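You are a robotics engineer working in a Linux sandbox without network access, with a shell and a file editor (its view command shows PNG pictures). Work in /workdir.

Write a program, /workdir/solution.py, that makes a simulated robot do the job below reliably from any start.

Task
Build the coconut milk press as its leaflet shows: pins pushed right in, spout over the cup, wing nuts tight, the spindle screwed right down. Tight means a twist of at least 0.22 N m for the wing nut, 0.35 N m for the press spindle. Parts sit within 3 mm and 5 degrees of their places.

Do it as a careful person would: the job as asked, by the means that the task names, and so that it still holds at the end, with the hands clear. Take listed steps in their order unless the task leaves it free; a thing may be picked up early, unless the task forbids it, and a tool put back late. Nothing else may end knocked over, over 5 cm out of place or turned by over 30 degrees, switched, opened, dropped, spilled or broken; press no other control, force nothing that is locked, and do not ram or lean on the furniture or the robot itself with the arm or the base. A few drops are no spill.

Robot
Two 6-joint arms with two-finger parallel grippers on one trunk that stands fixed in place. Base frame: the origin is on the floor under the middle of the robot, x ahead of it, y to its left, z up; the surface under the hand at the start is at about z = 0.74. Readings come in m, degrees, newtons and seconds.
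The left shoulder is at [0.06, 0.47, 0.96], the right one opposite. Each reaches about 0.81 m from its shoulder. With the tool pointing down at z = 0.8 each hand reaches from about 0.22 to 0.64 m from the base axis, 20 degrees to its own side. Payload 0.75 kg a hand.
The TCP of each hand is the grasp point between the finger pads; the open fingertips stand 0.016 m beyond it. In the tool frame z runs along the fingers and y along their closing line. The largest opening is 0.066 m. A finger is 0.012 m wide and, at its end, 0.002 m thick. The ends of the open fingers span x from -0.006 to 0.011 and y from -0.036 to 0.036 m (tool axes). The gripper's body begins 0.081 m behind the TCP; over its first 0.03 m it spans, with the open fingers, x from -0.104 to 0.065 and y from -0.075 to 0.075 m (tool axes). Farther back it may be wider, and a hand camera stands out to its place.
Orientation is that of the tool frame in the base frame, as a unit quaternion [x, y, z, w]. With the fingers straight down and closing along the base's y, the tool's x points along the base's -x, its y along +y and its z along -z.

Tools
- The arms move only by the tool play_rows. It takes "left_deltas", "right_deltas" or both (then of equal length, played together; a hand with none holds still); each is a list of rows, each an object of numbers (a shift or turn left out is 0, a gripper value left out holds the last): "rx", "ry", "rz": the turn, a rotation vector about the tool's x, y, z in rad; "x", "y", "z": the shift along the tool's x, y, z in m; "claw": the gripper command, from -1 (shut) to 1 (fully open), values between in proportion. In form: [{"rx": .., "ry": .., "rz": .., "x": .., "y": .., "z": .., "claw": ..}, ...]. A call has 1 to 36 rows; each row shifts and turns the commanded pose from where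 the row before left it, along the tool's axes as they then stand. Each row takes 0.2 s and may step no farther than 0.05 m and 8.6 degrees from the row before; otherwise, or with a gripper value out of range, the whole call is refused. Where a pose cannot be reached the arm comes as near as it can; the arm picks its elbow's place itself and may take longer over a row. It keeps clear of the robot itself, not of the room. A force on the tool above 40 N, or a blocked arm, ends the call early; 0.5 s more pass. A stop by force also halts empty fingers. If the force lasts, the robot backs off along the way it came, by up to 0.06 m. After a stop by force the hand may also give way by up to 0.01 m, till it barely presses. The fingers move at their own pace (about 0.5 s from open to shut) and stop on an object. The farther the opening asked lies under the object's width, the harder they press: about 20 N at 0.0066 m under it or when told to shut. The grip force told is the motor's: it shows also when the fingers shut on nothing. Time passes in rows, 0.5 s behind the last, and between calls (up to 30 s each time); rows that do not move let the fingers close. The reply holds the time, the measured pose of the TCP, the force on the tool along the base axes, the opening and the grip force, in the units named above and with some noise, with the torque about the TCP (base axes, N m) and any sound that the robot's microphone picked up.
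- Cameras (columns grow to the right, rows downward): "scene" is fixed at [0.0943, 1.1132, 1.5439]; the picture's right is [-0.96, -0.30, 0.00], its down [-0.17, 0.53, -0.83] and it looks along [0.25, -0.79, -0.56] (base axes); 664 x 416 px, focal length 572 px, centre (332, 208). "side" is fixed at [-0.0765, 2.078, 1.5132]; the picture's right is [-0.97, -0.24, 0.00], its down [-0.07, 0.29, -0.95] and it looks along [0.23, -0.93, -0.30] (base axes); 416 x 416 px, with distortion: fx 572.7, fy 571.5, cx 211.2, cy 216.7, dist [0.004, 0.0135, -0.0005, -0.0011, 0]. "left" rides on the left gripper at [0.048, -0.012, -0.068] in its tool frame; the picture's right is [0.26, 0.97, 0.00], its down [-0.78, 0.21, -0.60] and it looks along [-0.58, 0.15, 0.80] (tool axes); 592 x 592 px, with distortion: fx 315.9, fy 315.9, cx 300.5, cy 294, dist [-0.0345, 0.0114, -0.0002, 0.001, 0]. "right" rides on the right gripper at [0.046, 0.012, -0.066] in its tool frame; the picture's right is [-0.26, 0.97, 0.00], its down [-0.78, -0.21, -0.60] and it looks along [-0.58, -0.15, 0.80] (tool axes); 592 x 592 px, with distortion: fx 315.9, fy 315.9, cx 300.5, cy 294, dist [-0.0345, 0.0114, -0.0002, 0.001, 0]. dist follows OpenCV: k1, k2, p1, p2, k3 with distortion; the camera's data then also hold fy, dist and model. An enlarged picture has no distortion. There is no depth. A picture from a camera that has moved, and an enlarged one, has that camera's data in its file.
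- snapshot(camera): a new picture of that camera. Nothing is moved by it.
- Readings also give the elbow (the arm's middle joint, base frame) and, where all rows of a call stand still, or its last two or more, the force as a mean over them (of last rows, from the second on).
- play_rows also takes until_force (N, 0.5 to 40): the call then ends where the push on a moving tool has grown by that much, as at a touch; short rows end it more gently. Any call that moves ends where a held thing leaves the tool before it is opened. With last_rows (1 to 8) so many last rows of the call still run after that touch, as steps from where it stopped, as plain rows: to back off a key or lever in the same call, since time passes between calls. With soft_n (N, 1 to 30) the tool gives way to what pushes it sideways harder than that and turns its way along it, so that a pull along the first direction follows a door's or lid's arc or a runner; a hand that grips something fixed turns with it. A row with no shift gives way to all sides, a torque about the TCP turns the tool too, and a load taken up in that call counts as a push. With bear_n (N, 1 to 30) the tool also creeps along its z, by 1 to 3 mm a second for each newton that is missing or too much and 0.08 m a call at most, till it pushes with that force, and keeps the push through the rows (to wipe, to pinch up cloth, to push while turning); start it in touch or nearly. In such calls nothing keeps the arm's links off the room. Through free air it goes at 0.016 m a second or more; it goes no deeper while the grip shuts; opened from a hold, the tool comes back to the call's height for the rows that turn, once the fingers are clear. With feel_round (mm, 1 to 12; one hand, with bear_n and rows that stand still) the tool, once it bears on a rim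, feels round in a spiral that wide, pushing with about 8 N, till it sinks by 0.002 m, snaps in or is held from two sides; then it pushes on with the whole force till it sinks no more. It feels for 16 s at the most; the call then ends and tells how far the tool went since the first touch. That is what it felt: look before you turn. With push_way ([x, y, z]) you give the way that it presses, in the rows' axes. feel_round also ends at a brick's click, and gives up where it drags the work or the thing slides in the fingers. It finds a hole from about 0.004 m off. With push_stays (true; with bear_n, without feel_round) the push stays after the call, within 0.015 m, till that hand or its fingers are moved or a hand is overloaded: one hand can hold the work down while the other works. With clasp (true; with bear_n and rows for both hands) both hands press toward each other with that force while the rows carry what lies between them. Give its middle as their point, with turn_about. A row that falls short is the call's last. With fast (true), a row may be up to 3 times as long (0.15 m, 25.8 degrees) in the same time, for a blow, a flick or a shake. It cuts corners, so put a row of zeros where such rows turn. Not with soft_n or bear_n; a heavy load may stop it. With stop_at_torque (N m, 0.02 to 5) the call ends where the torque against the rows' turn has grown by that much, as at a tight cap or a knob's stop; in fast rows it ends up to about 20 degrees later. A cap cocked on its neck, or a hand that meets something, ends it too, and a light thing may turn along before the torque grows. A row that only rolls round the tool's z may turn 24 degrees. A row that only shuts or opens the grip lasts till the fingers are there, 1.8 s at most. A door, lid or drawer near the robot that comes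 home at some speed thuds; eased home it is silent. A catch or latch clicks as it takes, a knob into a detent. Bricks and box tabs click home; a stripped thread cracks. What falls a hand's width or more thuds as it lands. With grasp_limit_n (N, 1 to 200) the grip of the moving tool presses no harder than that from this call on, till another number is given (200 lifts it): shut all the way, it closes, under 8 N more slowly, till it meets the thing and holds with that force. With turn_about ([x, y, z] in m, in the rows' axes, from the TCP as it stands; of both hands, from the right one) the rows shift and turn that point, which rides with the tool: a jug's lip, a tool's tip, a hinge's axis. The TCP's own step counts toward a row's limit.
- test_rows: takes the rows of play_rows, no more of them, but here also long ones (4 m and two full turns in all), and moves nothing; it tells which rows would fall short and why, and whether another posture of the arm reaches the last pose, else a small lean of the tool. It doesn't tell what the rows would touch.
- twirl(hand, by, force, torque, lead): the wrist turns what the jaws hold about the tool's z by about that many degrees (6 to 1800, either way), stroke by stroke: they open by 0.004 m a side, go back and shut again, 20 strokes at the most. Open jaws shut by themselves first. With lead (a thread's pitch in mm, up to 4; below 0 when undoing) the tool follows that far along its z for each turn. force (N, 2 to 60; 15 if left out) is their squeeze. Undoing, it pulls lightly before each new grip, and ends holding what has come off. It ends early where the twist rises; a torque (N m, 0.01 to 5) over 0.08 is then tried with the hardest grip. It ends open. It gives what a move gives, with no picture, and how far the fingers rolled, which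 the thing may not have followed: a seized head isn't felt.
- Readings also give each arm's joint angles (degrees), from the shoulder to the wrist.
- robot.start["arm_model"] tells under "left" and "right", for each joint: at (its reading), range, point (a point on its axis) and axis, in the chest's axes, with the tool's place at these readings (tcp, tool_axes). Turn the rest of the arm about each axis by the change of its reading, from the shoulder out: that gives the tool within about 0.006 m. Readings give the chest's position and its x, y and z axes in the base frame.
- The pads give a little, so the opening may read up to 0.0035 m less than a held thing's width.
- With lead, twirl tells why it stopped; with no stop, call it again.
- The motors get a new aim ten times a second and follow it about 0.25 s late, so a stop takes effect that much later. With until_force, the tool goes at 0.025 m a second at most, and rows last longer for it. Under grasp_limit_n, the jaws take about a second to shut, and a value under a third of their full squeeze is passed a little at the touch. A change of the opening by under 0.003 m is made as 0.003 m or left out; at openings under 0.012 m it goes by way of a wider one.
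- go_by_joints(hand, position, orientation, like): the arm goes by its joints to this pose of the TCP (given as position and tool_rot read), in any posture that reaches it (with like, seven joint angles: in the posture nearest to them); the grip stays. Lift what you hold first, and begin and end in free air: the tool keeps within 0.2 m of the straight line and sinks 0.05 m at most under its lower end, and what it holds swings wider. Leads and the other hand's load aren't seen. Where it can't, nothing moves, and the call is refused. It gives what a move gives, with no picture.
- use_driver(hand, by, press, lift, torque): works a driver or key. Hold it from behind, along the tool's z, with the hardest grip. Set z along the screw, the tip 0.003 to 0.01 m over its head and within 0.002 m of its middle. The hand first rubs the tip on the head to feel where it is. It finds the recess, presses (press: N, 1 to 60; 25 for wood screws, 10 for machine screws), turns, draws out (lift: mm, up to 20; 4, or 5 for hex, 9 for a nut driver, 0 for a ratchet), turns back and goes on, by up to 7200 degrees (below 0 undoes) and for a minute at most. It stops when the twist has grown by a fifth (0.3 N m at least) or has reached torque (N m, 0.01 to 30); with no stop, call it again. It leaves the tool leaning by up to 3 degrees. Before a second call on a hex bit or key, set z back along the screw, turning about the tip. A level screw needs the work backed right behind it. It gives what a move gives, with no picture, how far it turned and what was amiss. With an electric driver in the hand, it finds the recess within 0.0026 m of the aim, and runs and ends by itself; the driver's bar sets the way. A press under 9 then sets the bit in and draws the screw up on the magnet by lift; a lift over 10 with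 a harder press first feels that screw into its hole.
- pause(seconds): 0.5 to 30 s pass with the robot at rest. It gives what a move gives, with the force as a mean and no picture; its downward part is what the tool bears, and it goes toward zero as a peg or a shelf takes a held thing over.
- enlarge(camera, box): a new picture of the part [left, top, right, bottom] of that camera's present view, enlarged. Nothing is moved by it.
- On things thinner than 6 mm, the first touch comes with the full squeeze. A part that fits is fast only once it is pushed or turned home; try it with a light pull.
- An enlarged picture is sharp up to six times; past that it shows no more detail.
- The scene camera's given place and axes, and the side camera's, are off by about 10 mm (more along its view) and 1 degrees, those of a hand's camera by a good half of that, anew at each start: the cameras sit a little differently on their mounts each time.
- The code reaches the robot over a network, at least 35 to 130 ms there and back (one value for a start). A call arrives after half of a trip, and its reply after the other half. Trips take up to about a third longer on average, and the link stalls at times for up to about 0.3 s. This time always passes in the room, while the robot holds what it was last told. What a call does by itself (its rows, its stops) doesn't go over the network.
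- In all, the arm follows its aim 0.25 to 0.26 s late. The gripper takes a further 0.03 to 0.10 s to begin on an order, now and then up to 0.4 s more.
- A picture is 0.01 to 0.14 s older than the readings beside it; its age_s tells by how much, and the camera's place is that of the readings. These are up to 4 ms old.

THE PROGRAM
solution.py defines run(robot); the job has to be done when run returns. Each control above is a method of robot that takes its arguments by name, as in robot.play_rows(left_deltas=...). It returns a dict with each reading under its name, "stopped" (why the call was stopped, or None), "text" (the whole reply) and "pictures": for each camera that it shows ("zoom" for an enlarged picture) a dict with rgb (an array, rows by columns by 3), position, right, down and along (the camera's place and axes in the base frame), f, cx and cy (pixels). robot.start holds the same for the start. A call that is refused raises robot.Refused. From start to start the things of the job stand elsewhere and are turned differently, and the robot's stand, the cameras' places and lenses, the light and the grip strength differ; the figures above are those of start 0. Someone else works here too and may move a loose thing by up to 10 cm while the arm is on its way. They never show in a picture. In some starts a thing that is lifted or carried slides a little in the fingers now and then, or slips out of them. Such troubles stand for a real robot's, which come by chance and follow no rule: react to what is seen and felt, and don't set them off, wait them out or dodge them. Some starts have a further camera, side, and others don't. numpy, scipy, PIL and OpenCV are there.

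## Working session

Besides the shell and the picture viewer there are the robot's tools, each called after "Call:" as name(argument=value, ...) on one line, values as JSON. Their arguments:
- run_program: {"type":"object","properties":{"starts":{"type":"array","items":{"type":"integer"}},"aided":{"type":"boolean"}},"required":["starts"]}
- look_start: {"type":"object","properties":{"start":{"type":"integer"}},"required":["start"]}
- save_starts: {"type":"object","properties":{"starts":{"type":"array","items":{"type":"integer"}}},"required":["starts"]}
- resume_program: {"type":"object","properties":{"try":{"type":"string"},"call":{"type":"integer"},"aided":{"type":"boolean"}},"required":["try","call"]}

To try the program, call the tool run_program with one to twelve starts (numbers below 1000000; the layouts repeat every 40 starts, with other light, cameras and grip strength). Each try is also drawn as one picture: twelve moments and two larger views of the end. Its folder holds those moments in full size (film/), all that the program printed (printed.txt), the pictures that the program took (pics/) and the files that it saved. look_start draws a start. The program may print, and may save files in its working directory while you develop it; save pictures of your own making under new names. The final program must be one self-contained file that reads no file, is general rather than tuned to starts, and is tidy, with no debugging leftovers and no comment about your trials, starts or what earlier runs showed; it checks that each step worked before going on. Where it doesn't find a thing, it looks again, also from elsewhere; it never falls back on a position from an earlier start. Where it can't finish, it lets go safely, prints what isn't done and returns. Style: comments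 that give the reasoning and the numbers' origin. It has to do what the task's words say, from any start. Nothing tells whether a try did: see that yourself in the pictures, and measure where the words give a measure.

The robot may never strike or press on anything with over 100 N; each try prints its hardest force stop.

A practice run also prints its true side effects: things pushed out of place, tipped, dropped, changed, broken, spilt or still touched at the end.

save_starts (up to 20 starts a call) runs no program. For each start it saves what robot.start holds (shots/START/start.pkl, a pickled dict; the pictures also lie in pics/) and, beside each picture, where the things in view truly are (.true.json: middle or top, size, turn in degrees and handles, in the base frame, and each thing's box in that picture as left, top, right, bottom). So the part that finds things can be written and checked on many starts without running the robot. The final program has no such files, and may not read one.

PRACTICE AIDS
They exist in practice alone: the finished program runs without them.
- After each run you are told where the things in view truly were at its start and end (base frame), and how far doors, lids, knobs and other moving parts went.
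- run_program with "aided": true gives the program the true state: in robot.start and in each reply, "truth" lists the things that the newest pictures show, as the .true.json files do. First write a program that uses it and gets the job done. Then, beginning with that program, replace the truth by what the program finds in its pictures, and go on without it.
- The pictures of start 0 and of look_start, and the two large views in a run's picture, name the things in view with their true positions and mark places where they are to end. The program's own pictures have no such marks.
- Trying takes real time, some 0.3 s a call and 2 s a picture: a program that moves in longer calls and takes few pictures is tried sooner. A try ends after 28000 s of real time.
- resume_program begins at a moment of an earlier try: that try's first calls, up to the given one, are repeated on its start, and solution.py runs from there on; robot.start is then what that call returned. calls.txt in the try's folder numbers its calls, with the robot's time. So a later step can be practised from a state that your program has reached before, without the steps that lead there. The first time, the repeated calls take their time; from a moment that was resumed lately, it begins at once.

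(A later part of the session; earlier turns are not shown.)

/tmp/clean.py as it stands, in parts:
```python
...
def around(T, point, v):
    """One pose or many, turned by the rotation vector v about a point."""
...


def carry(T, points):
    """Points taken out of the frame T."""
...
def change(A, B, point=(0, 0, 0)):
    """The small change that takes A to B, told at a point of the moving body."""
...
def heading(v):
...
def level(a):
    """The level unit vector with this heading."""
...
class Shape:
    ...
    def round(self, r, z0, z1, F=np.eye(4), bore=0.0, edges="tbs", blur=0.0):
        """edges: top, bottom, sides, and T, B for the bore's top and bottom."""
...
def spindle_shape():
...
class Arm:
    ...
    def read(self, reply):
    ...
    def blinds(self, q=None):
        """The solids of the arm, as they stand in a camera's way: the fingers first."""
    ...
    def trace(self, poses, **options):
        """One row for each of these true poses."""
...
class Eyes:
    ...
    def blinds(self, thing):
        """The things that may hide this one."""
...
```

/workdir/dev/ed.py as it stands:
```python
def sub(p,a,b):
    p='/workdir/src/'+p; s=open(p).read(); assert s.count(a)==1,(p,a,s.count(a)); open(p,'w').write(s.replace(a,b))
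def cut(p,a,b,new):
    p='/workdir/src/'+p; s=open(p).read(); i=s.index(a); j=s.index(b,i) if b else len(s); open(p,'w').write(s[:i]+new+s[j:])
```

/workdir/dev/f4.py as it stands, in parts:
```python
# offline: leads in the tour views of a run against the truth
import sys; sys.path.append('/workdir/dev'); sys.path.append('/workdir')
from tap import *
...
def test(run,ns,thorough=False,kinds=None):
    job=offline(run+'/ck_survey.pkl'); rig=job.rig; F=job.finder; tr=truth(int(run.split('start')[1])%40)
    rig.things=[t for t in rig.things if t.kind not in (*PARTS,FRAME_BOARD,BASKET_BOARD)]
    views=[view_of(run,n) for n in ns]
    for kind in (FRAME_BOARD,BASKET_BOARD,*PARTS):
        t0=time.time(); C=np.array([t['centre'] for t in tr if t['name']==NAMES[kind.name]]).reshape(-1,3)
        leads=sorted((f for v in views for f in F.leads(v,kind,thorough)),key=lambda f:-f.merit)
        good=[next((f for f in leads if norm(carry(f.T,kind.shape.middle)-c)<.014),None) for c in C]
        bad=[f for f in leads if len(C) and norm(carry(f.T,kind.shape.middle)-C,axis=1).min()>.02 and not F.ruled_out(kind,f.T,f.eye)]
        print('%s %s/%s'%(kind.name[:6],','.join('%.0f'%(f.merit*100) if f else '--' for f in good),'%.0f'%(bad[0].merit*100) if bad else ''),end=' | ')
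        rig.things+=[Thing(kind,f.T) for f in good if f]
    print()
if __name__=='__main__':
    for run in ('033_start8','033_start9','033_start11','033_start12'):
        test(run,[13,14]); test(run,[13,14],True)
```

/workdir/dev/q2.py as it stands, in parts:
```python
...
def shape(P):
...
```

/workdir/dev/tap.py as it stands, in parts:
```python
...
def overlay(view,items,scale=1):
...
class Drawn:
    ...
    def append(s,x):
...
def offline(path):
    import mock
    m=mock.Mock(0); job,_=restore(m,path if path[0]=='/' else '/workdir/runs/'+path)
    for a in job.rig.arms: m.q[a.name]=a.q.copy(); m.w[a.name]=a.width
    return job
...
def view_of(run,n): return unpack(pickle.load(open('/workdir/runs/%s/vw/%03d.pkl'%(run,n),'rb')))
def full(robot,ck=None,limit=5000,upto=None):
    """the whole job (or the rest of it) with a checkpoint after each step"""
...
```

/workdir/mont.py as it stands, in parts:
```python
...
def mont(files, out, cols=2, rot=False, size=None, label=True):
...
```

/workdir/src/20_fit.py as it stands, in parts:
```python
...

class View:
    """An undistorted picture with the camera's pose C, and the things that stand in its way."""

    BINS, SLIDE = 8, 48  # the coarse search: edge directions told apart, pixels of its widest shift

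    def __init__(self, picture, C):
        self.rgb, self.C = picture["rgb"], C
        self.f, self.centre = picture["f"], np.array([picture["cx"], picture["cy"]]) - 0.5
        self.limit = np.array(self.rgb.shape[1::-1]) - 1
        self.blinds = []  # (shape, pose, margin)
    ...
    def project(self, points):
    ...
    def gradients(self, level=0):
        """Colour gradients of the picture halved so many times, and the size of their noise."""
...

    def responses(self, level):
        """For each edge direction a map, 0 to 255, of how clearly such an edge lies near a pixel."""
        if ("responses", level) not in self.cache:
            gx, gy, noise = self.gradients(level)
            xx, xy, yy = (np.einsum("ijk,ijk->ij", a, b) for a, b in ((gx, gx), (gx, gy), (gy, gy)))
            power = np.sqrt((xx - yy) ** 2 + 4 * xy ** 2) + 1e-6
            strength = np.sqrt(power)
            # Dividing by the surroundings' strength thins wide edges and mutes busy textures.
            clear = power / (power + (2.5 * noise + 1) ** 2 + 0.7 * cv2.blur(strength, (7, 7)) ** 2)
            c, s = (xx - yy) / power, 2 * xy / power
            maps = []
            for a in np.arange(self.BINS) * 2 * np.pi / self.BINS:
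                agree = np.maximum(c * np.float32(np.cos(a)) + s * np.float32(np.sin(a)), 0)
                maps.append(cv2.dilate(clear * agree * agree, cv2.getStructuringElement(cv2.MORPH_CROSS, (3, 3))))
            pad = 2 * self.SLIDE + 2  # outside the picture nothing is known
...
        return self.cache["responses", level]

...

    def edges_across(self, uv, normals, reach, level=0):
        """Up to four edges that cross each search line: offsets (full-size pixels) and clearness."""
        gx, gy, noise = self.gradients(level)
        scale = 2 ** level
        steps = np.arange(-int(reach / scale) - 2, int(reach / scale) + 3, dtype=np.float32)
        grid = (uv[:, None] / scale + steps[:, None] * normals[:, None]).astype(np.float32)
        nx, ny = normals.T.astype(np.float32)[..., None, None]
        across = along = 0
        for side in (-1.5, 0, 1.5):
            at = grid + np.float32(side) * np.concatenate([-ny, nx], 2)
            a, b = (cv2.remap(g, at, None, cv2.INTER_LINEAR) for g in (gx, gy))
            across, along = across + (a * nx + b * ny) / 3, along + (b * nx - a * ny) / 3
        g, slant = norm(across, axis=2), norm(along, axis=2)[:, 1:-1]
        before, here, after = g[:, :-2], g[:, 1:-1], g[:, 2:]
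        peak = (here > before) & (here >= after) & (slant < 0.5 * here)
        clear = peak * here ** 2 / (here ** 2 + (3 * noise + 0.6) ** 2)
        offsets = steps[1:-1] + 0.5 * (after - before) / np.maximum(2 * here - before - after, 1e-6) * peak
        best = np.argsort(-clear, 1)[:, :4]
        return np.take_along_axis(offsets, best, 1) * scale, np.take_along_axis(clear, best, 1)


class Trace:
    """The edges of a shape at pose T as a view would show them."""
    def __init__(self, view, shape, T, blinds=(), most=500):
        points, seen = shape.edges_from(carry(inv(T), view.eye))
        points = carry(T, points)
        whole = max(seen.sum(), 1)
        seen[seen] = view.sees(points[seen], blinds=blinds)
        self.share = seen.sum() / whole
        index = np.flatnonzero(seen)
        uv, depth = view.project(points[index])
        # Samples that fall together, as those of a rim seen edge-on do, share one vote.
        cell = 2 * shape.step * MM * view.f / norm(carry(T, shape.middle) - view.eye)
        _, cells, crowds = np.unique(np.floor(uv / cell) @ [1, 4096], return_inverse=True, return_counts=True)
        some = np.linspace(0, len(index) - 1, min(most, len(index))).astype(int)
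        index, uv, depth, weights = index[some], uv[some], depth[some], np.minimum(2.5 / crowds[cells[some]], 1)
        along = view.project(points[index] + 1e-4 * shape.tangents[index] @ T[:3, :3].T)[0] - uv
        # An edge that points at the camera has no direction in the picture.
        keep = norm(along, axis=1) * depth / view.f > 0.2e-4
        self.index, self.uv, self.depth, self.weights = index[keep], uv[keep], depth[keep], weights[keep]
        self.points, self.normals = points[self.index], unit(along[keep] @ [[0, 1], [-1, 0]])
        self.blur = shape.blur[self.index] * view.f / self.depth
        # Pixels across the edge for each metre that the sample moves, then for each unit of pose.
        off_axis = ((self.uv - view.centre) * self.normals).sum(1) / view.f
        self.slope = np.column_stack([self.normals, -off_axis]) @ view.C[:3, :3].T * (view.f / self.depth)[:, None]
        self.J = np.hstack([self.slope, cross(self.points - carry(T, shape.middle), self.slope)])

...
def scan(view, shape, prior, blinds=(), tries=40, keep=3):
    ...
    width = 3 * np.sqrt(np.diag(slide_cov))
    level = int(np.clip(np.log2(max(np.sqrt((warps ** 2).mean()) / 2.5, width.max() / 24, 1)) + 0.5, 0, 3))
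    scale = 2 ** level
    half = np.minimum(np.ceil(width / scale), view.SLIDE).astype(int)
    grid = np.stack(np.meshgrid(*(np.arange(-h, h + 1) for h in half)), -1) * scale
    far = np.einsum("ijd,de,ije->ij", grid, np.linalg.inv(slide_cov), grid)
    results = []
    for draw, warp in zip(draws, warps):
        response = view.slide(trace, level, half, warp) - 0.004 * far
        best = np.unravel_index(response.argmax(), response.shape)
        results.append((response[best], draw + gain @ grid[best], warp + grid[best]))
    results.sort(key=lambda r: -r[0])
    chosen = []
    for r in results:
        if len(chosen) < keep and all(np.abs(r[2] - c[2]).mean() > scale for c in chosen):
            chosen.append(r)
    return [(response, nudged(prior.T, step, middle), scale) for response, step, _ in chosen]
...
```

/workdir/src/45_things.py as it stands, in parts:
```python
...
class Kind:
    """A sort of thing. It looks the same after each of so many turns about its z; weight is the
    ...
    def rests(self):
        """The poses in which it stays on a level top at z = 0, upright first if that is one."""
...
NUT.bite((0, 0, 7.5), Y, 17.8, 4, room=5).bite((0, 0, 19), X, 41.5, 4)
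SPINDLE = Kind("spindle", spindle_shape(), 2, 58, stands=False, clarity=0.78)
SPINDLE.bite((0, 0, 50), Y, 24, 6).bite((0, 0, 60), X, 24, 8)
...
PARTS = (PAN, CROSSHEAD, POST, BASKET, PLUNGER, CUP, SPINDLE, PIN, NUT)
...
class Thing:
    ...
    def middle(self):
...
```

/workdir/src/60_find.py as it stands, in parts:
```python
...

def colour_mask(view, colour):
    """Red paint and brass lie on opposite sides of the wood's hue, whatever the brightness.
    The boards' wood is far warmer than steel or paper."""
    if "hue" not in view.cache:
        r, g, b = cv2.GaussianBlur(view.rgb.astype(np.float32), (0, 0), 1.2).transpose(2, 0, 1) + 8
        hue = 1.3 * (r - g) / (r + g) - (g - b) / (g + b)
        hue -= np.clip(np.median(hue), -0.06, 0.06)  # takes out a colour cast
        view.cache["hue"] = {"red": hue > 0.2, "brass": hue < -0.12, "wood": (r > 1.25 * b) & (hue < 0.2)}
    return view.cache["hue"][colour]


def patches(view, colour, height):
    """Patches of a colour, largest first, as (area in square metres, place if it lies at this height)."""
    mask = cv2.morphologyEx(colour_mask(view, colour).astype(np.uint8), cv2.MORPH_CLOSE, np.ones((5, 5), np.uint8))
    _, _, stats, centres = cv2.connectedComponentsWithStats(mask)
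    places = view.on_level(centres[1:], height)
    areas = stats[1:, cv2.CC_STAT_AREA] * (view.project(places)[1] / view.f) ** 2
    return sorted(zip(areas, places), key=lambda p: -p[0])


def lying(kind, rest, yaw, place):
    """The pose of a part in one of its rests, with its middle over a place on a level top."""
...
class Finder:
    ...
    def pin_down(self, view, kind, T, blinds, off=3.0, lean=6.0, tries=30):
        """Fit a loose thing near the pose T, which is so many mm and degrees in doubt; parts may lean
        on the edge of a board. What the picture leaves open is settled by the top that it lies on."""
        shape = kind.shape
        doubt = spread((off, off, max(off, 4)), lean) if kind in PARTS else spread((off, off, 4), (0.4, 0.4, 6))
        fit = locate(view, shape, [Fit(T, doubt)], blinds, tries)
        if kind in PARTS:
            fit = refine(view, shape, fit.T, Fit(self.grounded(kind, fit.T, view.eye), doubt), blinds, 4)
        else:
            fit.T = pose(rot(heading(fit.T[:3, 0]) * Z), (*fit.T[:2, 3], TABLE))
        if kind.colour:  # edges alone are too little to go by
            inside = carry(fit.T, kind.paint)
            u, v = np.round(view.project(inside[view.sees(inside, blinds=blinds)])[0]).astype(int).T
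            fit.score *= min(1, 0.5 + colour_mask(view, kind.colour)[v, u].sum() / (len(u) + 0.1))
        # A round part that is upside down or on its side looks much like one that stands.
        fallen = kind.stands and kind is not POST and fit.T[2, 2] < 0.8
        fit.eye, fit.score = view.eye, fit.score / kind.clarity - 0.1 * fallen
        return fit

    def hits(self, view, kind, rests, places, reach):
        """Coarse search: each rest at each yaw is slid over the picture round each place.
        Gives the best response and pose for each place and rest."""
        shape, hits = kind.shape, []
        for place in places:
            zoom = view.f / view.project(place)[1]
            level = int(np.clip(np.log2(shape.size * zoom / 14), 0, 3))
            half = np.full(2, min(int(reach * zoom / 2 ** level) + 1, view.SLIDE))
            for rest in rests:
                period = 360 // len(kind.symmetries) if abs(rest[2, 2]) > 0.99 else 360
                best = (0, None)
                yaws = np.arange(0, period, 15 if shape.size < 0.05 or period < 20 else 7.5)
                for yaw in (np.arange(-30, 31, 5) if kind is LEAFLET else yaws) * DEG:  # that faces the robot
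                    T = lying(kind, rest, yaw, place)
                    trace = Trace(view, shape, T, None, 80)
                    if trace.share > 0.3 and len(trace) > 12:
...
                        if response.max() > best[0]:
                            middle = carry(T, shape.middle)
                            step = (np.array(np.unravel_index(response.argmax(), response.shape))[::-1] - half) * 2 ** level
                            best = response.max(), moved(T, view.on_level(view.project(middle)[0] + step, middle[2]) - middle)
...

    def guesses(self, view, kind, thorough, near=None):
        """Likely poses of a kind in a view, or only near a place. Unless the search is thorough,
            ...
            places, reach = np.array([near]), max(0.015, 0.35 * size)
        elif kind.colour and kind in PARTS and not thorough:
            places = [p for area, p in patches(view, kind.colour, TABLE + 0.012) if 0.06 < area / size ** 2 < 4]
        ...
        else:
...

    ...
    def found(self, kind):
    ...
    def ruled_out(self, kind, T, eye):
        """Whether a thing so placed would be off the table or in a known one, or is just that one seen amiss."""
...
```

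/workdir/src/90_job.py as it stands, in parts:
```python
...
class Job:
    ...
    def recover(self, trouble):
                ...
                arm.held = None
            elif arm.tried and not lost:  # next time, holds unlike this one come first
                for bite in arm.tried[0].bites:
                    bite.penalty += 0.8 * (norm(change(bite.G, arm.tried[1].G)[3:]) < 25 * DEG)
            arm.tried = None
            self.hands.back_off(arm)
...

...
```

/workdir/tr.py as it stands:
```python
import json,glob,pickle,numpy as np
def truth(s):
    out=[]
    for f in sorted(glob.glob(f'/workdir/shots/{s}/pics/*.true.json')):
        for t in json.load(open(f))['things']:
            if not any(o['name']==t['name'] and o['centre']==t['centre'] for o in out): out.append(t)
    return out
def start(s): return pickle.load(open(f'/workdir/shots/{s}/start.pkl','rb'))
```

```bash
cd /workdir/dev; cat > /tmp/a.py <<'E'
import sys; sys.path.append('/workdir/dev'); sys.path.append('/workdir')
from tap import *
from mont import mont
run='033_start11'; job=offline(run+'/ck_survey.pkl'); v=view_of(run,14); kind=SPINDLE; rig=job.rig; F=job.finder
sp=F.found(kind)[0]; rig.things.remove(sp); print(sp.middle,sp.T[2,:3])
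for r in kind.rests: print(r[2,:3],carry(r,kind.weight)[2])
f=F.pin_down(v,kind,sp.T,job.eyes.blinds(None)); print(f.merit,f.share)
H=F.hits(v,kind,[r for r in kind.rests if carry(r,kind.weight)[2]<.02],np.array([[*sp.middle[:2],.748],[*sp.middle[:2],.74]]),.06)
for h,T in H: print(h,carry(T,kind.shape.middle),F.ruled_out(kind,T,v.eye),change(sp.T,T)[3:]/DEG)
for T in F.guesses(v,kind,False): print(carry(T,kind.shape.middle))
E
python /tmp/a.py
```

```text
[ 0.58 -0.38  0.75] [-0.99 -0.08 -0.08]
[-1.    0.08  0.  ] 0.011963573339292764
[ 0.  0. -1.] 0.028000000000000004
0.61788268314561 0.8328530259365994
0.385028 [ 0.62 -0.39  0.75] False [-11.49  -0.47 -96.02]
0.38043323 [ 0.6  -0.39  0.76] False [ -11.94    1.08 -110.97]
[ 0.47 -0.08  0.75]
[ 0.27 -0.68  0.75]
[ 0.4  -0.4   0.76]
[ 0.62 -0.38  0.76]
[ 0.41 -0.4   0.75]
[ 0.47 -0.08  0.75]
```

```bash
cd /workdir/dev; cat > /tmp/a.py <<'E'
import sys; sys.path.append('/workdir/dev')
from f4 import *
for run in ('033_start11','033_start8'):
    ns=[n for n in range(13,32) if abs(view_of(run,n).f-view_of(run,13).f*.26/.18)<250]; print(ns,[int(view_of(run,n).f) for n in range(13,32)])
E
time python /tmp/a.py
```

```text
[13, 14, 16, 21, 22, 23, 24, 25, 26, 27, 28] [468, 470, 1262, 869, 1764, 1764, 1871, 1876, 676, 676, 676, 679, 674, 674, 674, 677, 1606, 1592, 307]
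[13, 14, 15, 16, 18, 23, 24, 25, 26, 27, 28, 29, 30] [468, 465, 818, 592, 961, 863, 1764, 1849, 1852, 1871, 676, 676, 674, 670, 674, 677, 672, 674, 1764]
real	0m1.801s
user	0m1.738s
sys	0m0.060s
```

```bash
cd /workdir/dev; cat > /tmp/a.py <<'E'
import sys; sys.path.append('/workdir/dev')
from f4 import *
test('033_start11',range(21,29)); test('033_start8',range(23,31))
E
time python /tmp/a.py
```

```text
frame  83/52 | basket --/66 | pan 81/59 | crossh 85/46 | post 76,89/ | basket 60/39 | plunge 75/33 | cup 77/60 | spindl 61/42 | pin 73,67/26 | wing n 74,68/37 | 
frame  84/45 | basket 82/76 | pan 78/37 | crossh 91/24 | post 81,90/ | basket 82/43 | plunge 91/33 | cup 87/66 | spindl 69/41 | pin 42,65/38 | wing n 63,66/29 | 
real	0m44.899s
user	0m44.755s
sys	0m0.172s
```

```bash
cd /workdir/dev; python - <<'E'
from ed import *
cut('20_fit.py','    def responses(self, level):','    def edges_across','''    def colours(self):
        """A mask for each of COLOURS. Red paint and brass lie on opposite sides of the wood's hue,
        whatever the brightness; the boards' wood is far warmer than steel or paper."""
        if "colours" not in self.cache:
            r, g, b = cv2.GaussianBlur(self.rgb.astype(np.float32), (0, 0), 1.2).transpose(2, 0, 1) + 8
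            hue = 1.3 * (r - g) / (r + g) - (g - b) / (g + b)
            hue -= np.clip(np.median(hue), -0.06, 0.06)  # takes out a colour cast
            masks = hue > 0.2, hue < -0.12, (r > 1.25 * b) & (hue < 0.2), (r < 0.55 * np.percentile(r, 60)) & (r < 1.2 * b)
            self.cache["colours"] = dict(zip(COLOURS, masks))
        return self.cache["colours"]

    def responses(self, level):
        """For each edge direction a map, 0 to 255, of how clearly such an edge lies near a pixel;
        after those, one for each colour."""
        if ("responses", level) not in self.cache:
            gx, gy, noise = self.gradients(level)
            xx, xy, yy = (np.einsum("ijk,ijk->ij", a, b) for a, b in ((gx, gx), (gx, gy), (gy, gy)))
            power = np.sqrt((xx - yy) ** 2 + 4 * xy ** 2) + 1e-6
            strength = np.sqrt(power)
            # Dividing by the surroundings' strength thins wide edges and mutes busy textures.
            clear = power / (power + (2.5 * noise + 1) ** 2 + 0.7 * cv2.blur(strength, (7, 7)) ** 2)
            c, s = (xx - yy) / power, 2 * xy / power
            maps = []
            for a in np.arange(self.BINS) * 2 * np.pi / self.BINS:
                agree = np.maximum(c * np.float32(np.cos(a)) + s * np.float32(np.sin(a)), 0)
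                maps.append(cv2.dilate(clear * agree * agree, cv2.getStructuringElement(cv2.MORPH_CROSS, (3, 3))))
            maps += [mask[::2 ** level, ::2 ** level] for mask in self.colours().values()]
            pad = 2 * self.SLIDE + 2  # outside the picture nothing is known
            self.cache["responses", level] = np.pad(np.uint8(np.array(maps) * 255), ((0, 0), (pad, pad), (pad, pad)), constant_values=64)
        return self.cache["responses", level]

    def slide(self, uv, maps, weights, level, half):
        """The mean response (0 to 1) of these maps at these pixels, shifted by up to half (x, y) pixels of a level."""
        windows = np.lib.stride_tricks.sliding_window_view(self.responses(level), tuple(2 * half[::-1] + 1), (1, 2))
        at = np.clip(np.round(uv / 2 ** level) + 2 * self.SLIDE + 2 - half, 0, np.array(windows.shape[2:0:-1]) - 1).astype(int)
        return np.tensordot(np.float32(weights / weights.sum() / 255), windows[maps, at[:, 1], at[:, 0]], 1)

''')
sub('20_fit.py','''
class View:''','''
COLOURS = ("red", "brass", "wood", "black")


class View:''')
sub('20_fit.py','''        self.blur = shape.blur[self.index]''','''        self.bins = np.round(np.arctan2(*self.normals.T[::-1]) / np.pi * view.BINS).astype(int) % view.BINS
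        self.blur = shape.blur[self.index]''')
sub('20_fit.py','view.slide(trace, level, half, warp)','view.slide(trace.uv + warp, trace.bins, trace.weights, level, half)')
sub('60_find.py','''                        response = view.slide(trace, level, half)
''','''                        response = view.slide(trace.uv, trace.bins, trace.weights, level, half)
                        if kind.colour:
                            paint = view.project(carry(T, kind.paint))[0]
                            response += 0.25 * view.slide(paint, view.BINS + COLOURS.index(kind.colour), np.ones(len(paint)), level, half)
''')
cut('60_find.py','def colour_mask','def patches','')
s=open('/workdir/src/60_find.py').read().replace('colour_mask(view, colour)','view.colours()[colour]').replace('colour_mask(view, kind.colour)[v, u].sum() / (len(u) + 0.1)','(view.colours()[kind.colour][v, u].sum() + 0.25) / (len(u) + 0.5)'); open('/workdir/src/60_find.py','w').write(s)
sub('60_find.py','elif kind.colour and kind in PARTS and not thorough:','elif kind.colour in ("red", "brass") and not thorough:')
sub('45_things.py','''SPINDLE = Kind("spindle", spindle_shape(), 2, 58, stands=False, clarity=0.78)''','''SPINDLE = Kind("spindle", spindle_shape(), 2, 58, stands=False, clarity=0.78, colour="black",
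               paint=[(0, s * y, 77) for s in (1, -1) for y in (37, 42, 47)])''')
sub('90_job.py','''            elif arm.tried and not lost:  # next time, holds unlike this one come first
                for bite in arm.tried[0].bites:
                    bite.penalty += 0.8 * (norm(change(bite.G, arm.tried[1].G)[3:]) < 25 * DEG)
''','''            elif arm.tried:  # next time, holds unlike this one come first
                for bite in arm.tried[0].bites:
                    bite.penalty += (0.3 if lost else 0.8) * (norm(change(bite.G, arm.tried[1].G)[3:]) < 25 * DEG)
''')
E
cat > /tmp/a.py <<'E'
import sys; sys.path.append('/workdir/dev')
from f4 import *
from mont import mont
test('033_start11',[13,14]); test('033_start9',[14,15]); test('033_start8',[13,14]);test('033_start12',[13,14])
ims=[]
for run,n in (('033_start11',14),('033_start9',15),('033_start8',14),('033_start12',14),('033_start11',13),('033_start9',14),('033_start8',19),('033_start11',16)):
    v=view_of(run,n); im=v.rgb[...,::-1].copy()
    for c,col in zip(COLOURS,((0,0,255),(0,255,255),(0,255,0),(255,0,255))):
        m=v.colours()[c]; im[m]=(im[m]*.5+np.array(col)*.5)
    ims.append(im)
mont(ims,'/workdir/v/n5.png',4,size=400)
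E
time python /tmp/a.py
```

```text
frame  80/47 | basket 73/50 | pan 86/73 | crossh 88/39 | post 79,75/ | basket 65/35 | plunge 79/28 | cup 79/36 | spindl --/41 | pin 69,70/36 | wing n 57,60/17 | 
frame  78/47 | basket 75/53 | pan 67/53 | crossh 91/33 | post 74,72/ | basket 64/42 | plunge 80/30 | cup 77/47 | spindl 78/42 | pin 71,74/32 | wing n 63,69/41 | 
frame  75/44 | basket 69/55 | pan --/74 | crossh 88/52 | post 74,--/ | basket 74/43 | plunge 91/32 | cup 81/36 | spindl 68/50 | pin 52,34/43 | wing n 61,60/57 | 
frame  78/46 | basket 68/48 | pan 80/68 | crossh 91/25 | post 70,68/ | basket 76/43 | plunge 92/28 | cup 82/37 | spindl 35/49 | pin 81,62/49 | wing n 66,63/42 | 
real	0m49.084s
user	0m48.889s
sys	0m0.208s
```

View /workdir/v/n5.png

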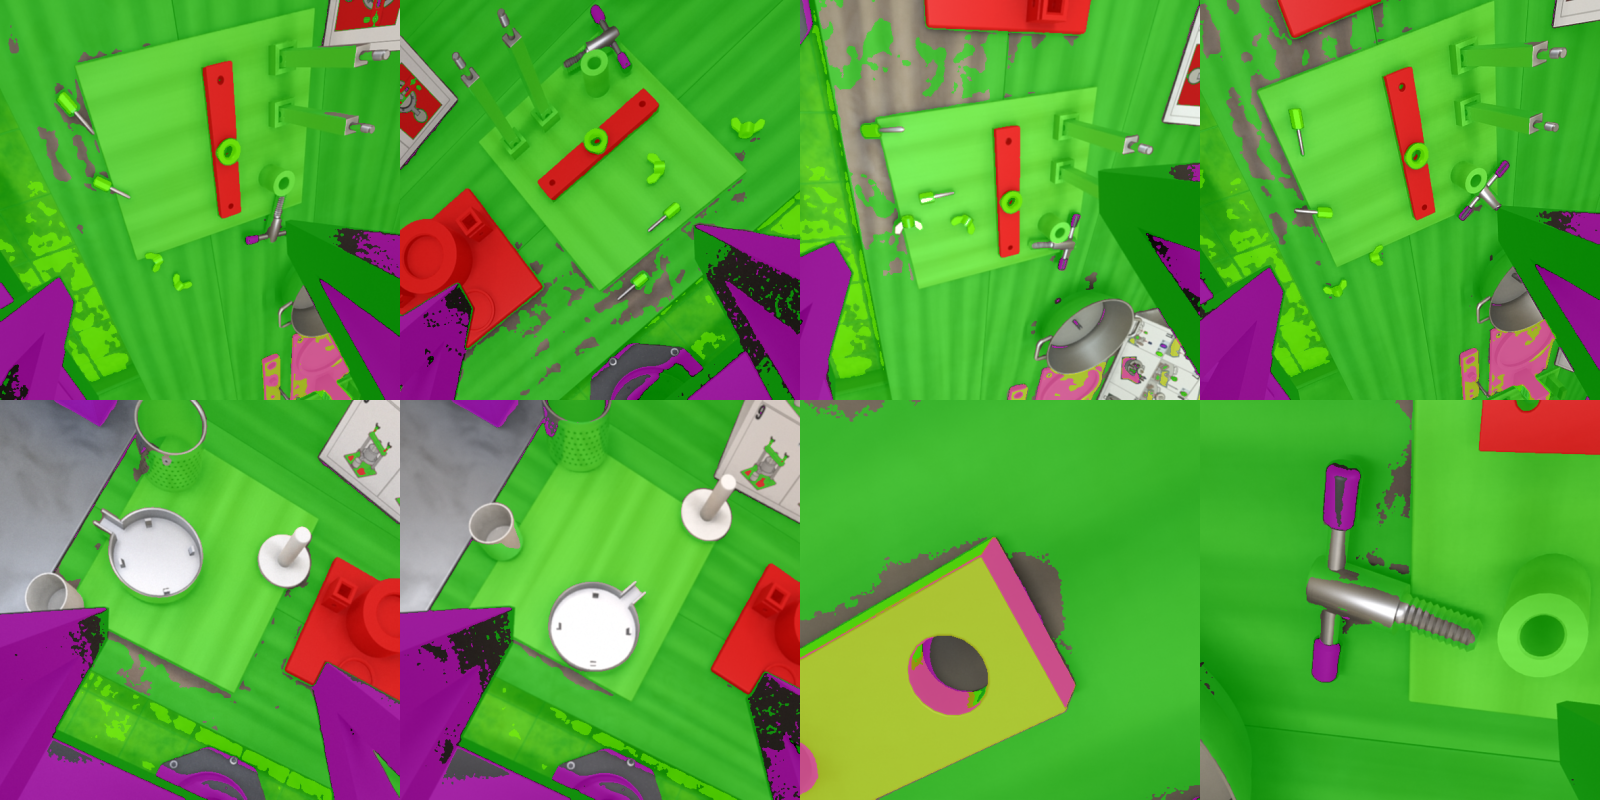

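```bash
cd /workdir/dev; cat > /tmp/a.py <<'E'
import sys; sys.path.append('/workdir/dev'); sys.path.append('/workdir')
from tap import *
from mont import mont
ims=[]
for run in ('033_start11','033_start12'):
    job=offline(run+'/ck_survey.pkl'); v=view_of(run,14); kind=SPINDLE; rig=job.rig; F=job.finder
    sp=F.found(kind)[0]; rig.things.remove(sp); print(sp.middle,sp.T[2,:3])
    f=F.pin_down(v,kind,sp.T,job.eyes.blinds(None)); print(f.merit,f.share)
    u,w=np.round(v.project(carry(f.T,kind.paint))[0]).astype(int).T; print(v.rgb[w,u].tolist(),v.colours()['black'][w,u],np.percentile(v.rgb[...,0],60))
    H=F.hits(v,kind,kind.rests[:1],np.array([[*sp.middle[:2],.748],[*sp.middle[:2],.74]]),.06)
    for h,T in H: print(h,carry(T,kind.shape.middle),F.ruled_out(kind,T,v.eye),change(sp.T,T)[3:]/DEG)
    T=lying(kind,kind.rests[0],0,sp.middle*[1,1,0]+.742*Z); T=around(T,sp.middle,Z*(heading(sp.T[:3,2])-heading(T[:3,2])))
    c=v.project(sp.middle)[0].astype(int); im=overlay(v,[(kind.shape,H[0][1]),(kind.shape,T)],3); ims.append(im[max(c[1]*3-250,0):c[1]*3+250,c[0]*3-250:c[0]*3+250])
    for level in (0,1,2):
        tr=Trace(v,kind.shape,T,None,80); r=v.slide(tr.uv,tr.bins,tr.weights,level,np.full(2,(48>>level))); c=len(r)//2; k=max(8>>level,1); print(level,r[c-k:c+k+1,c-k:c+k+1].max(),r.max())
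mont(ims,'/workdir/v/n6.png',2)
E
python /tmp/a.py
```

```text
[ 0.58 -0.38  0.75] [-0.99 -0.08 -0.08]
0.61788268314561 0.8328530259365994
[[92, 85, 72], [80, 72, 63], [34, 29, 21], [63, 61, 60], [65, 63, 63], [67, 66, 68]] [False False False  True  True  True] 125.0
0.5012232 [ 0.59 -0.44  0.75] False [ -12.57    6.59 -155.75]
0.49175215 [ 0.58 -0.43  0.76] False [ -12.57    6.59 -155.75]
0 0.34573522 0.34573522
1 0.384027 0.384027
2 0.33994624 0.33994624
[ 0.61 -0.37  0.76] [-0.99  0.03 -0.1 ]
0.3655999176814331 0.7216216216216216
[[60, 60, 61], [65, 65, 67], [69, 69, 71], [63, 64, 65], [71, 71, 73], [68, 69, 70]] [False False False False False False] 124.0
0.5704256 [ 0.62 -0.37  0.75] False [2.56 5.91 3.49]
0.5697472 [ 0.62 -0.37  0.76] False [2.56 5.91 3.49]
0 0.40448165 0.40448165
1 0.39735657 0.39735657
2 0.38294724 0.38294724
```

View /workdir/v/n6.png

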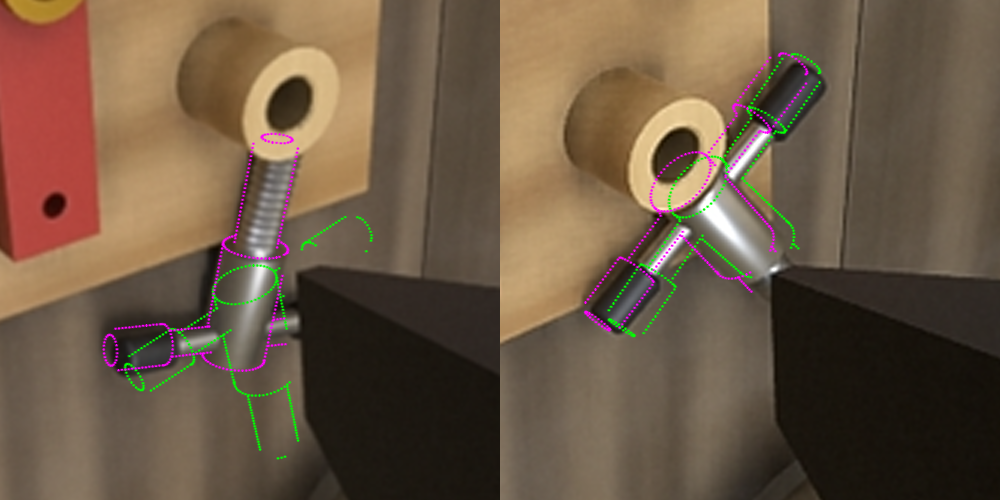

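Call:
run_program(starts=[8,9,11,12,13,14])

```text
start 8: the program ran to its end; ended at 806 s after 498 calls; force stops 0; side effects: none; picture: runs/034_start8/film.png
truly, at the start (base frame, m): press base middle [0.461, -0.023, 0.768], turned -88.0 degrees; white milk cup middle [0.372, 0.38, 0.767], turned 63.0 degrees; drip pan middle [0.36, 0.193, 0.763], turned -1.0 degrees; press basket middle [0.602, 0.264, 0.78], turned -103.0 degrees; press plunger middle [0.575, 0.149, 0.785], turned 9.0 degrees; press post middle [0.556, -0.221, 0.831], turned -82.0 degrees; locking pin middle [0.309, -0.224, 0.759], turned -83.0 degrees; press post middle [0.563, -0.281, 0.831], turned -82.0 degrees; locking pin middle [0.371, -0.306, 0.755], turned -82.0 degrees; press crosshead middle [0.477, -0.317, 0.761], turned -82.0 degrees; wing nut middle [0.327, -0.343, 0.756], turned 4.0 degrees; wing nut middle [0.411, -0.349, 0.756], turned -33.0 degrees; press spindle middle [0.569, -0.401, 0.76], turned 87.0 degrees; press basket board middle [0.457, 0.245, 0.744], turned -98.0 degrees; press frame board middle [0.468, -0.318, 0.765], turned -82.0 degrees
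truly, at the end (base frame, m): press base middle [0.354, -0.058, 0.768], turned -71.0 degrees; white milk cup middle [0.295, -0.078, 0.771], turned -158.0 degrees; drip pan middle [0.41, 0.227, 0.763], turned 95.0 degrees; press basket middle [0.602, 0.264, 0.78], turned -103.0 degrees; press plunger middle [0.575, 0.149, 0.785], turned 9.0 degrees; press post middle [0.411, -0.123, 0.835], turned -70.0 degrees; locking pin middle [0.401, -0.127, 0.768], turned -70.0 degrees; press post middle [0.358, 0.028, 0.835], turned -71.0 degrees; locking pin middle [0.347, 0.025, 0.768], turned -71.0 degrees; press crosshead middle [0.477, -0.317, 0.761], turned -82.0 degrees; wing nut middle [0.327, -0.343, 0.756], turned 4.0 degrees; wing nut middle [0.411, -0.349, 0.756], turned -33.0 degrees; press spindle middle [0.569, -0.4, 0.76], turned 87.0 degrees; press frame board middle [0.468, -0.318, 0.765], turned -82.0 degrees; press basket board middle [0.457, 0.245, 0.744], turned -98.0 degrees
Trouble: the cup doesn't sit right.
Trouble: the cup doesn't sit right.
Trouble: the cup doesn't sit right.
Trouble: the left arm has no free way.
Trouble: the left arm has no free way.
Trouble: the left arm has no free way.
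Trouble: the left arm has no free way.
Trouble: the left arm has no free way.
Trouble: the left arm has no free way.
Giving up: the left arm has no free way.
Not done: pan, basket, plunger, crosshead, left nut, right nut, spindle.
== cpu 107 s, mem 306 MB, robot 805.6 s, wall 939

start 9: the program ran to its end; ended at 906 s after 575 calls; force stops 0; side effects: none; picture: runs/034_start9/film.png
truly, at the start (base frame, m): press base middle [0.501, 0.004, 0.768], turned -94.0 degrees; white milk cup middle [0.426, 0.454, 0.765], turned -171.0 degrees; drip pan middle [0.388, 0.283, 0.763], turned 70.0 degrees; press basket middle [0.61, 0.434, 0.778], turned 92.0 degrees; press plunger middle [0.612, 0.221, 0.785], turned -148.0 degrees; press post middle [0.584, -0.201, 0.831], turned -93.0 degrees; locking pin middle [0.31, -0.183, 0.747], turned 179.0 degrees; press post middle [0.581, -0.261, 0.831], turned -93.0 degrees; locking pin middle [0.351, -0.275, 0.755], turned -2.0 degrees; press crosshead middle [0.49, -0.281, 0.761], turned -93.0 degrees; wing nut middle [0.367, -0.436, 0.748], turned -142.0 degrees; wing nut middle [0.409, -0.315, 0.756], turned 137.0 degrees; press spindle middle [0.6, -0.366, 0.76], turned -16.0 degrees; press frame board middle [0.48, -0.28, 0.765], turned -93.0 degrees; press basket board middle [0.467, 0.317, 0.744], turned -91.0 degrees
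truly, at the end (base frame, m): press base middle [0.495, -0.001, 0.768], turned -124.0 degrees; white milk cup middle [0.443, 0.034, 0.771], turned 0.0 degrees; drip pan middle [0.51, -0.011, 0.803], turned -124.0 degrees; press basket middle [0.52, -0.017, 0.832], turned 13.0 degrees; press plunger middle [0.521, -0.017, 0.837], turned 134.0 degrees; press post middle [0.477, -0.085, 0.835], turned -124.0 degrees; locking pin middle [0.467, -0.079, 0.768], turned 56.0 degrees; press post middle [0.566, 0.048, 0.835], turned -124.0 degrees; locking pin middle [0.557, 0.054, 0.768], turned -124.0 degrees; press crosshead middle [0.521, -0.018, 0.903], turned 56.0 degrees; wing nut middle [0.367, -0.436, 0.748], turned -142.0 degrees; wing nut middle [0.409, -0.315, 0.756], turned 137.0 degrees; press spindle middle [0.599, -0.365, 0.76], turned -16.0 degrees; press basket board middle [0.467, 0.317, 0.744], turned -91.0 degrees; press frame board middle [0.48, -0.28, 0.765], turned -93.0 degrees
Trouble: the base isn't where it was seen.
Trouble: the cup doesn't sit right.
Giving up: no hold takes the wing nut to its place.
Not done: left nut, right nut, spindle.
== cpu 61 s, mem 259 MB, robot 906.1 s, wall 1067

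start 11: the program ran to its end; ended at 534 s after 332 calls; force stops 7, the hardest at 40 N; side effects: press pin1 is still touched; picture: runs/034_start11/film.png
truly, at the start (base frame, m): press base middle [0.484, 0.048, 0.768], turned -89.0 degrees; white milk cup middle [0.318, 0.457, 0.766], turned 32.0 degrees; drip pan middle [0.435, 0.389, 0.763], turned 176.0 degrees; press basket middle [0.573, 0.426, 0.78], turned -23.0 degrees; press plunger middle [0.527, 0.22, 0.785], turned -4.0 degrees; press post middle [0.591, -0.163, 0.831], turned -91.0 degrees; locking pin middle [0.327, -0.161, 0.747], turned 25.0 degrees; press post middle [0.589, -0.223, 0.831], turned -91.0 degrees; locking pin middle [0.337, -0.25, 0.751], turned -133.0 degrees; press crosshead middle [0.499, -0.246, 0.761], turned -91.0 degrees; wing nut middle [0.363, -0.378, 0.749], turned -81.0 degrees; wing nut middle [0.394, -0.439, 0.748], turned 126.0 degrees; press spindle middle [0.579, -0.378, 0.755], turned -13.0 degrees; press frame board middle [0.489, -0.245, 0.765], turned -91.0 degrees; press basket board middle [0.47, 0.325, 0.744], turned -90.0 degrees
truly, at the end (base frame, m): press base middle [0.321, 0.016, 0.767], turned -83.0 degrees; white milk cup middle [0.259, 0.01, 0.769], turned 106.0 degrees; drip pan middle [0.435, 0.389, 0.763], turned 176.0 degrees; press basket middle [0.573, 0.426, 0.78], turned -23.0 degrees; press plunger middle [0.527, 0.22, 0.785], turned -4.0 degrees; press post middle [0.362, -0.06, 0.834], turned -84.0 degrees; locking pin middle [0.327, -0.161, 0.747], turned 25.0 degrees; press post middle [0.343, 0.099, 0.834], turned -84.0 degrees; locking pin middle [0.322, 0.098, 0.768], turned -89.0 degrees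; press crosshead middle [0.499, -0.246, 0.761], turned -91.0 degrees; wing nut middle [0.363, -0.378, 0.749], turned -81.0 degrees; wing nut middle [0.394, -0.439, 0.748], turned 126.0 degrees; press spindle middle [0.579, -0.378, 0.755], turned -13.0 degrees; press basket board middle [0.47, 0.325, 0.744], turned -90.0 degrees; press frame board middle [0.489, -0.245, 0.765], turned -91.0 degrees
Trouble: the cup isn't where it was seen.
Trouble: the right arm stopped: stopped in row 4 (right hand): the arm was blocked; the commanded pose is now the measured one.
Trouble: the right arm stopped: stopped in row 5 (right hand): the force on the tool passed its limit at 40 N (the readings are from after the stop); the commanded pose is now the measured one.
Trouble: the right arm stopped: stopped in row 5 (right hand): the force on the tool passed its limit at 40 N (the readings are from after the stop); the commanded pose is now the measured one.
Trouble: the right arm stopped: stopped in row 5 (right hand): the force on the tool passed its limit at 40 N (the readings are from after the stop); the commanded pose is now the measured one.
Trouble: the right arm stopped: stopped in row 5 (right hand): the force on the tool passed its limit at 40 N (the readings are from after the stop); the commanded pose is now the measured one.
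Trouble: the right arm stopped: stopped in row 5 (right hand): the force on the tool passed its limit at 40 N (the readings are from after the stop); the commanded pose is now the measured one.
Giving up: the right arm stopped: stopped in row 5 (right hand): the force on the tool passed its limit at 40 N (the readings are from after the stop); the commanded pose is now the measured one.
Not done: left pin, right pin, pan, basket, plunger, crosshead, left nut, right nut, spindle.
== cpu 60 s, mem 347 MB, robot 533.7 s, wall 623

start 12: the program ran to its end; ended at 406 s after 260 calls; force stops 0; side effects: none; picture: runs/034_start12/film.png
truly, at the start (base frame, m): press base middle [0.459, 0.008, 0.768], turned -84.0 degrees; white milk cup middle [0.719, 0.342, 0.759], turned 37.0 degrees; drip pan middle [0.342, 0.248, 0.763], turned -32.0 degrees; press basket middle [0.514, 0.371, 0.78], turned -18.0 degrees; press plunger middle [0.509, 0.216, 0.785], turned -73.0 degrees; press post middle [0.568, -0.162, 0.831], turned -87.0 degrees; locking pin middle [0.344, -0.187, 0.755], turned 170.0 degrees; press post middle [0.572, -0.222, 0.831], turned -87.0 degrees; locking pin middle [0.327, -0.284, 0.755], turned 66.0 degrees; press crosshead middle [0.484, -0.253, 0.761], turned -87.0 degrees; wing nut middle [0.318, -0.425, 0.748], turned 180.0 degrees; wing nut middle [0.4, -0.394, 0.749], turned 81.0 degrees; press spindle middle [0.612, -0.37, 0.76], turned -143.0 degrees; press basket board middle [0.48, 0.305, 0.744], turned -106.0 degrees; press frame board middle [0.474, -0.253, 0.765], turned -87.0 degrees
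truly, at the end (base frame, m): press base middle [0.355, 0.047, 0.768], turned -127.0 degrees; white milk cup middle [0.306, 0.083, 0.771], turned 77.0 degrees; drip pan middle [0.342, 0.248, 0.763], turned -32.0 degrees; press basket middle [0.514, 0.371, 0.78], turned -18.0 degrees; press plunger middle [0.509, 0.216, 0.785], turned -73.0 degrees; press post middle [0.334, -0.037, 0.835], turned 54.0 degrees; locking pin middle [0.344, -0.187, 0.755], turned 170.0 degrees; press post middle [0.429, 0.092, 0.835], turned -126.0 degrees; locking pin middle [0.327, -0.284, 0.755], turned 66.0 degrees; press crosshead middle [0.483, -0.253, 0.761], turned -87.0 degrees; wing nut middle [0.318, -0.425, 0.748], turned 180.0 degrees; wing nut middle [0.4, -0.394, 0.749], turned 81.0 degrees; press spindle middle [0.613, -0.369, 0.76], turned -143.0 degrees; press basket board middle [0.48, 0.305, 0.744], turned -106.0 degrees; press frame board middle [0.474, -0.253, 0.765], turned -87.0 degrees
Trouble: the cup doesn't sit right.
Trouble: the cup doesn't sit right.
Giving up: no hold takes the pin to its place.
Not done: left pin, right pin, pan, basket, plunger, crosshead, left nut, right nut, spindle.
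== cpu 46 s, mem 225 MB, robot 406.2 s, wall 432

start 13: the program ran to its end; ended at 385 s after 287 calls; force stops 0; side effects: none; picture: runs/034_start13/film.png
truly, at the start (base frame, m): press base middle [0.495, 0.082, 0.768], turned -88.0 degrees; white milk cup middle [0.341, 0.472, 0.767], turned 142.0 degrees; drip pan middle [0.36, 0.321, 0.763], turned -119.0 degrees; press basket middle [0.518, 0.431, 0.78], turned 177.0 degrees; press plunger middle [0.546, 0.259, 0.785], turned -142.0 degrees; press post middle [0.566, -0.143, 0.831], turned -89.0 degrees; locking pin middle [0.341, -0.181, 0.755], turned 150.0 degrees; press post middle [0.567, -0.203, 0.831], turned -89.0 degrees; locking pin middle [0.371, -0.243, 0.755], turned -110.0 degrees; press crosshead middle [0.477, -0.23, 0.761], turned -89.0 degrees; wing nut middle [0.355, -0.37, 0.748], turned 39.0 degrees; wing nut middle [0.489, -0.369, 0.748], turned -30.0 degrees; press spindle middle [0.598, -0.292, 0.76], turned 37.0 degrees; press basket board middle [0.463, 0.363, 0.744], turned -93.0 degrees; press frame board middle [0.467, -0.23, 0.765], turned -89.0 degrees
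truly, at the end (base frame, m): press base middle [0.367, 0.138, 0.768], turned -90.0 degrees; white milk cup middle [0.305, 0.136, 0.771], turned -140.0 degrees; drip pan middle [0.359, 0.323, 0.763], turned -119.0 degrees; press basket middle [0.517, 0.433, 0.78], turned 177.0 degrees; press plunger middle [0.546, 0.261, 0.785], turned -142.0 degrees; press post middle [0.566, -0.143, 0.831], turned -89.0 degrees; locking pin middle [0.341, -0.181, 0.755], turned 150.0 degrees; press post middle [0.567, -0.203, 0.831], turned -89.0 degrees; locking pin middle [0.371, -0.243, 0.755], turned -110.0 degrees; press crosshead middle [0.477, -0.23, 0.761], turned -89.0 degrees; wing nut middle [0.355, -0.37, 0.748], turned 39.0 degrees; wing nut middle [0.489, -0.369, 0.748], turned -30.0 degrees; press spindle middle [0.598, -0.292, 0.76], turned 37.0 degrees; press basket board middle [0.462, 0.365, 0.744], turned -93.0 degrees
Trouble: the cup doesn't sit right.
Trouble: the cup doesn't sit right.
Trouble: the cup doesn't sit right.
Trouble: the cup doesn't sit right.
Trouble: the cup doesn't sit right.
Trouble: the cup doesn't sit right.
Giving up: the cup doesn't sit right.
Not done: cup, left post, right post, left pin, right pin, pan, basket, plunger, crosshead, left nut, right nut, spindle.
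== cpu 40 s, mem 226 MB, robot 385.2 s, wall 429

start 14: the program ran to its end; ended at 388 s after 297 calls; force stops 0; side effects: none; picture: runs/034_start14/film.png
truly, at the start (base frame, m): press base middle [0.511, -0.036, 0.768], turned -112.0 degrees; white milk cup middle [0.509, 0.338, 0.767], turned -98.0 degrees; drip pan middle [0.467, 0.224, 0.763], turned -89.0 degrees; press basket middle [0.66, 0.399, 0.778], turned -101.0 degrees; press plunger middle [0.657, 0.163, 0.785], turned -177.0 degrees; press post middle [0.62, -0.23, 0.831], turned -90.0 degrees; locking pin middle [0.386, -0.224, 0.755], turned -55.0 degrees; press post middle [0.62, -0.29, 0.831], turned -90.0 degrees; locking pin middle [0.395, -0.317, 0.755], turned -32.0 degrees; press crosshead middle [0.53, -0.315, 0.761], turned -90.0 degrees; wing nut middle [0.353, -0.405, 0.748], turned -82.0 degrees; wing nut middle [0.479, -0.462, 0.748], turned -56.0 degrees; press spindle middle [0.663, -0.427, 0.76], turned -146.0 degrees; press basket board middle [0.525, 0.275, 0.744], turned -89.0 degrees; press frame board middle [0.52, -0.315, 0.765], turned -90.0 degrees
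truly, at the end (base frame, m): press base middle [0.489, -0.026, 0.768], turned -128.0 degrees; white milk cup middle [0.44, 0.013, 0.771], turned 6.0 degrees; drip pan middle [0.467, 0.224, 0.763], turned -89.0 degrees; press basket middle [0.66, 0.399, 0.778], turned -101.0 degrees; press plunger middle [0.657, 0.163, 0.785], turned -177.0 degrees; press post middle [0.62, -0.23, 0.831], turned -90.0 degrees; locking pin middle [0.386, -0.224, 0.755], turned -55.0 degrees; press post middle [0.62, -0.29, 0.831], turned -90.0 degrees; locking pin middle [0.395, -0.317, 0.755], turned -32.0 degrees; press crosshead middle [0.53, -0.315, 0.761], turned -90.0 degrees; wing nut middle [0.353, -0.405, 0.748], turned -82.0 degrees; wing nut middle [0.479, -0.462, 0.748], turned -56.0 degrees; press spindle middle [0.663, -0.427, 0.76], turned -146.0 degrees; press frame board middle [0.52, -0.315, 0.765], turned -90.0 degrees
Trouble: the cup doesn't sit right.
Trouble: the cup doesn't sit right.
Trouble: the cup doesn't sit right.
Trouble: the cup doesn't sit right.
Trouble: the cup doesn't sit right.
Trouble: the cup doesn't sit right.
Giving up: the cup doesn't sit right.
Not done: cup, left post, right post, left pin, right pin, pan, basket, plunger, crosshead, left nut, right nut, spindle.
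== cpu 47 s, mem 326 MB, robot 387.6 s, wall 442
```

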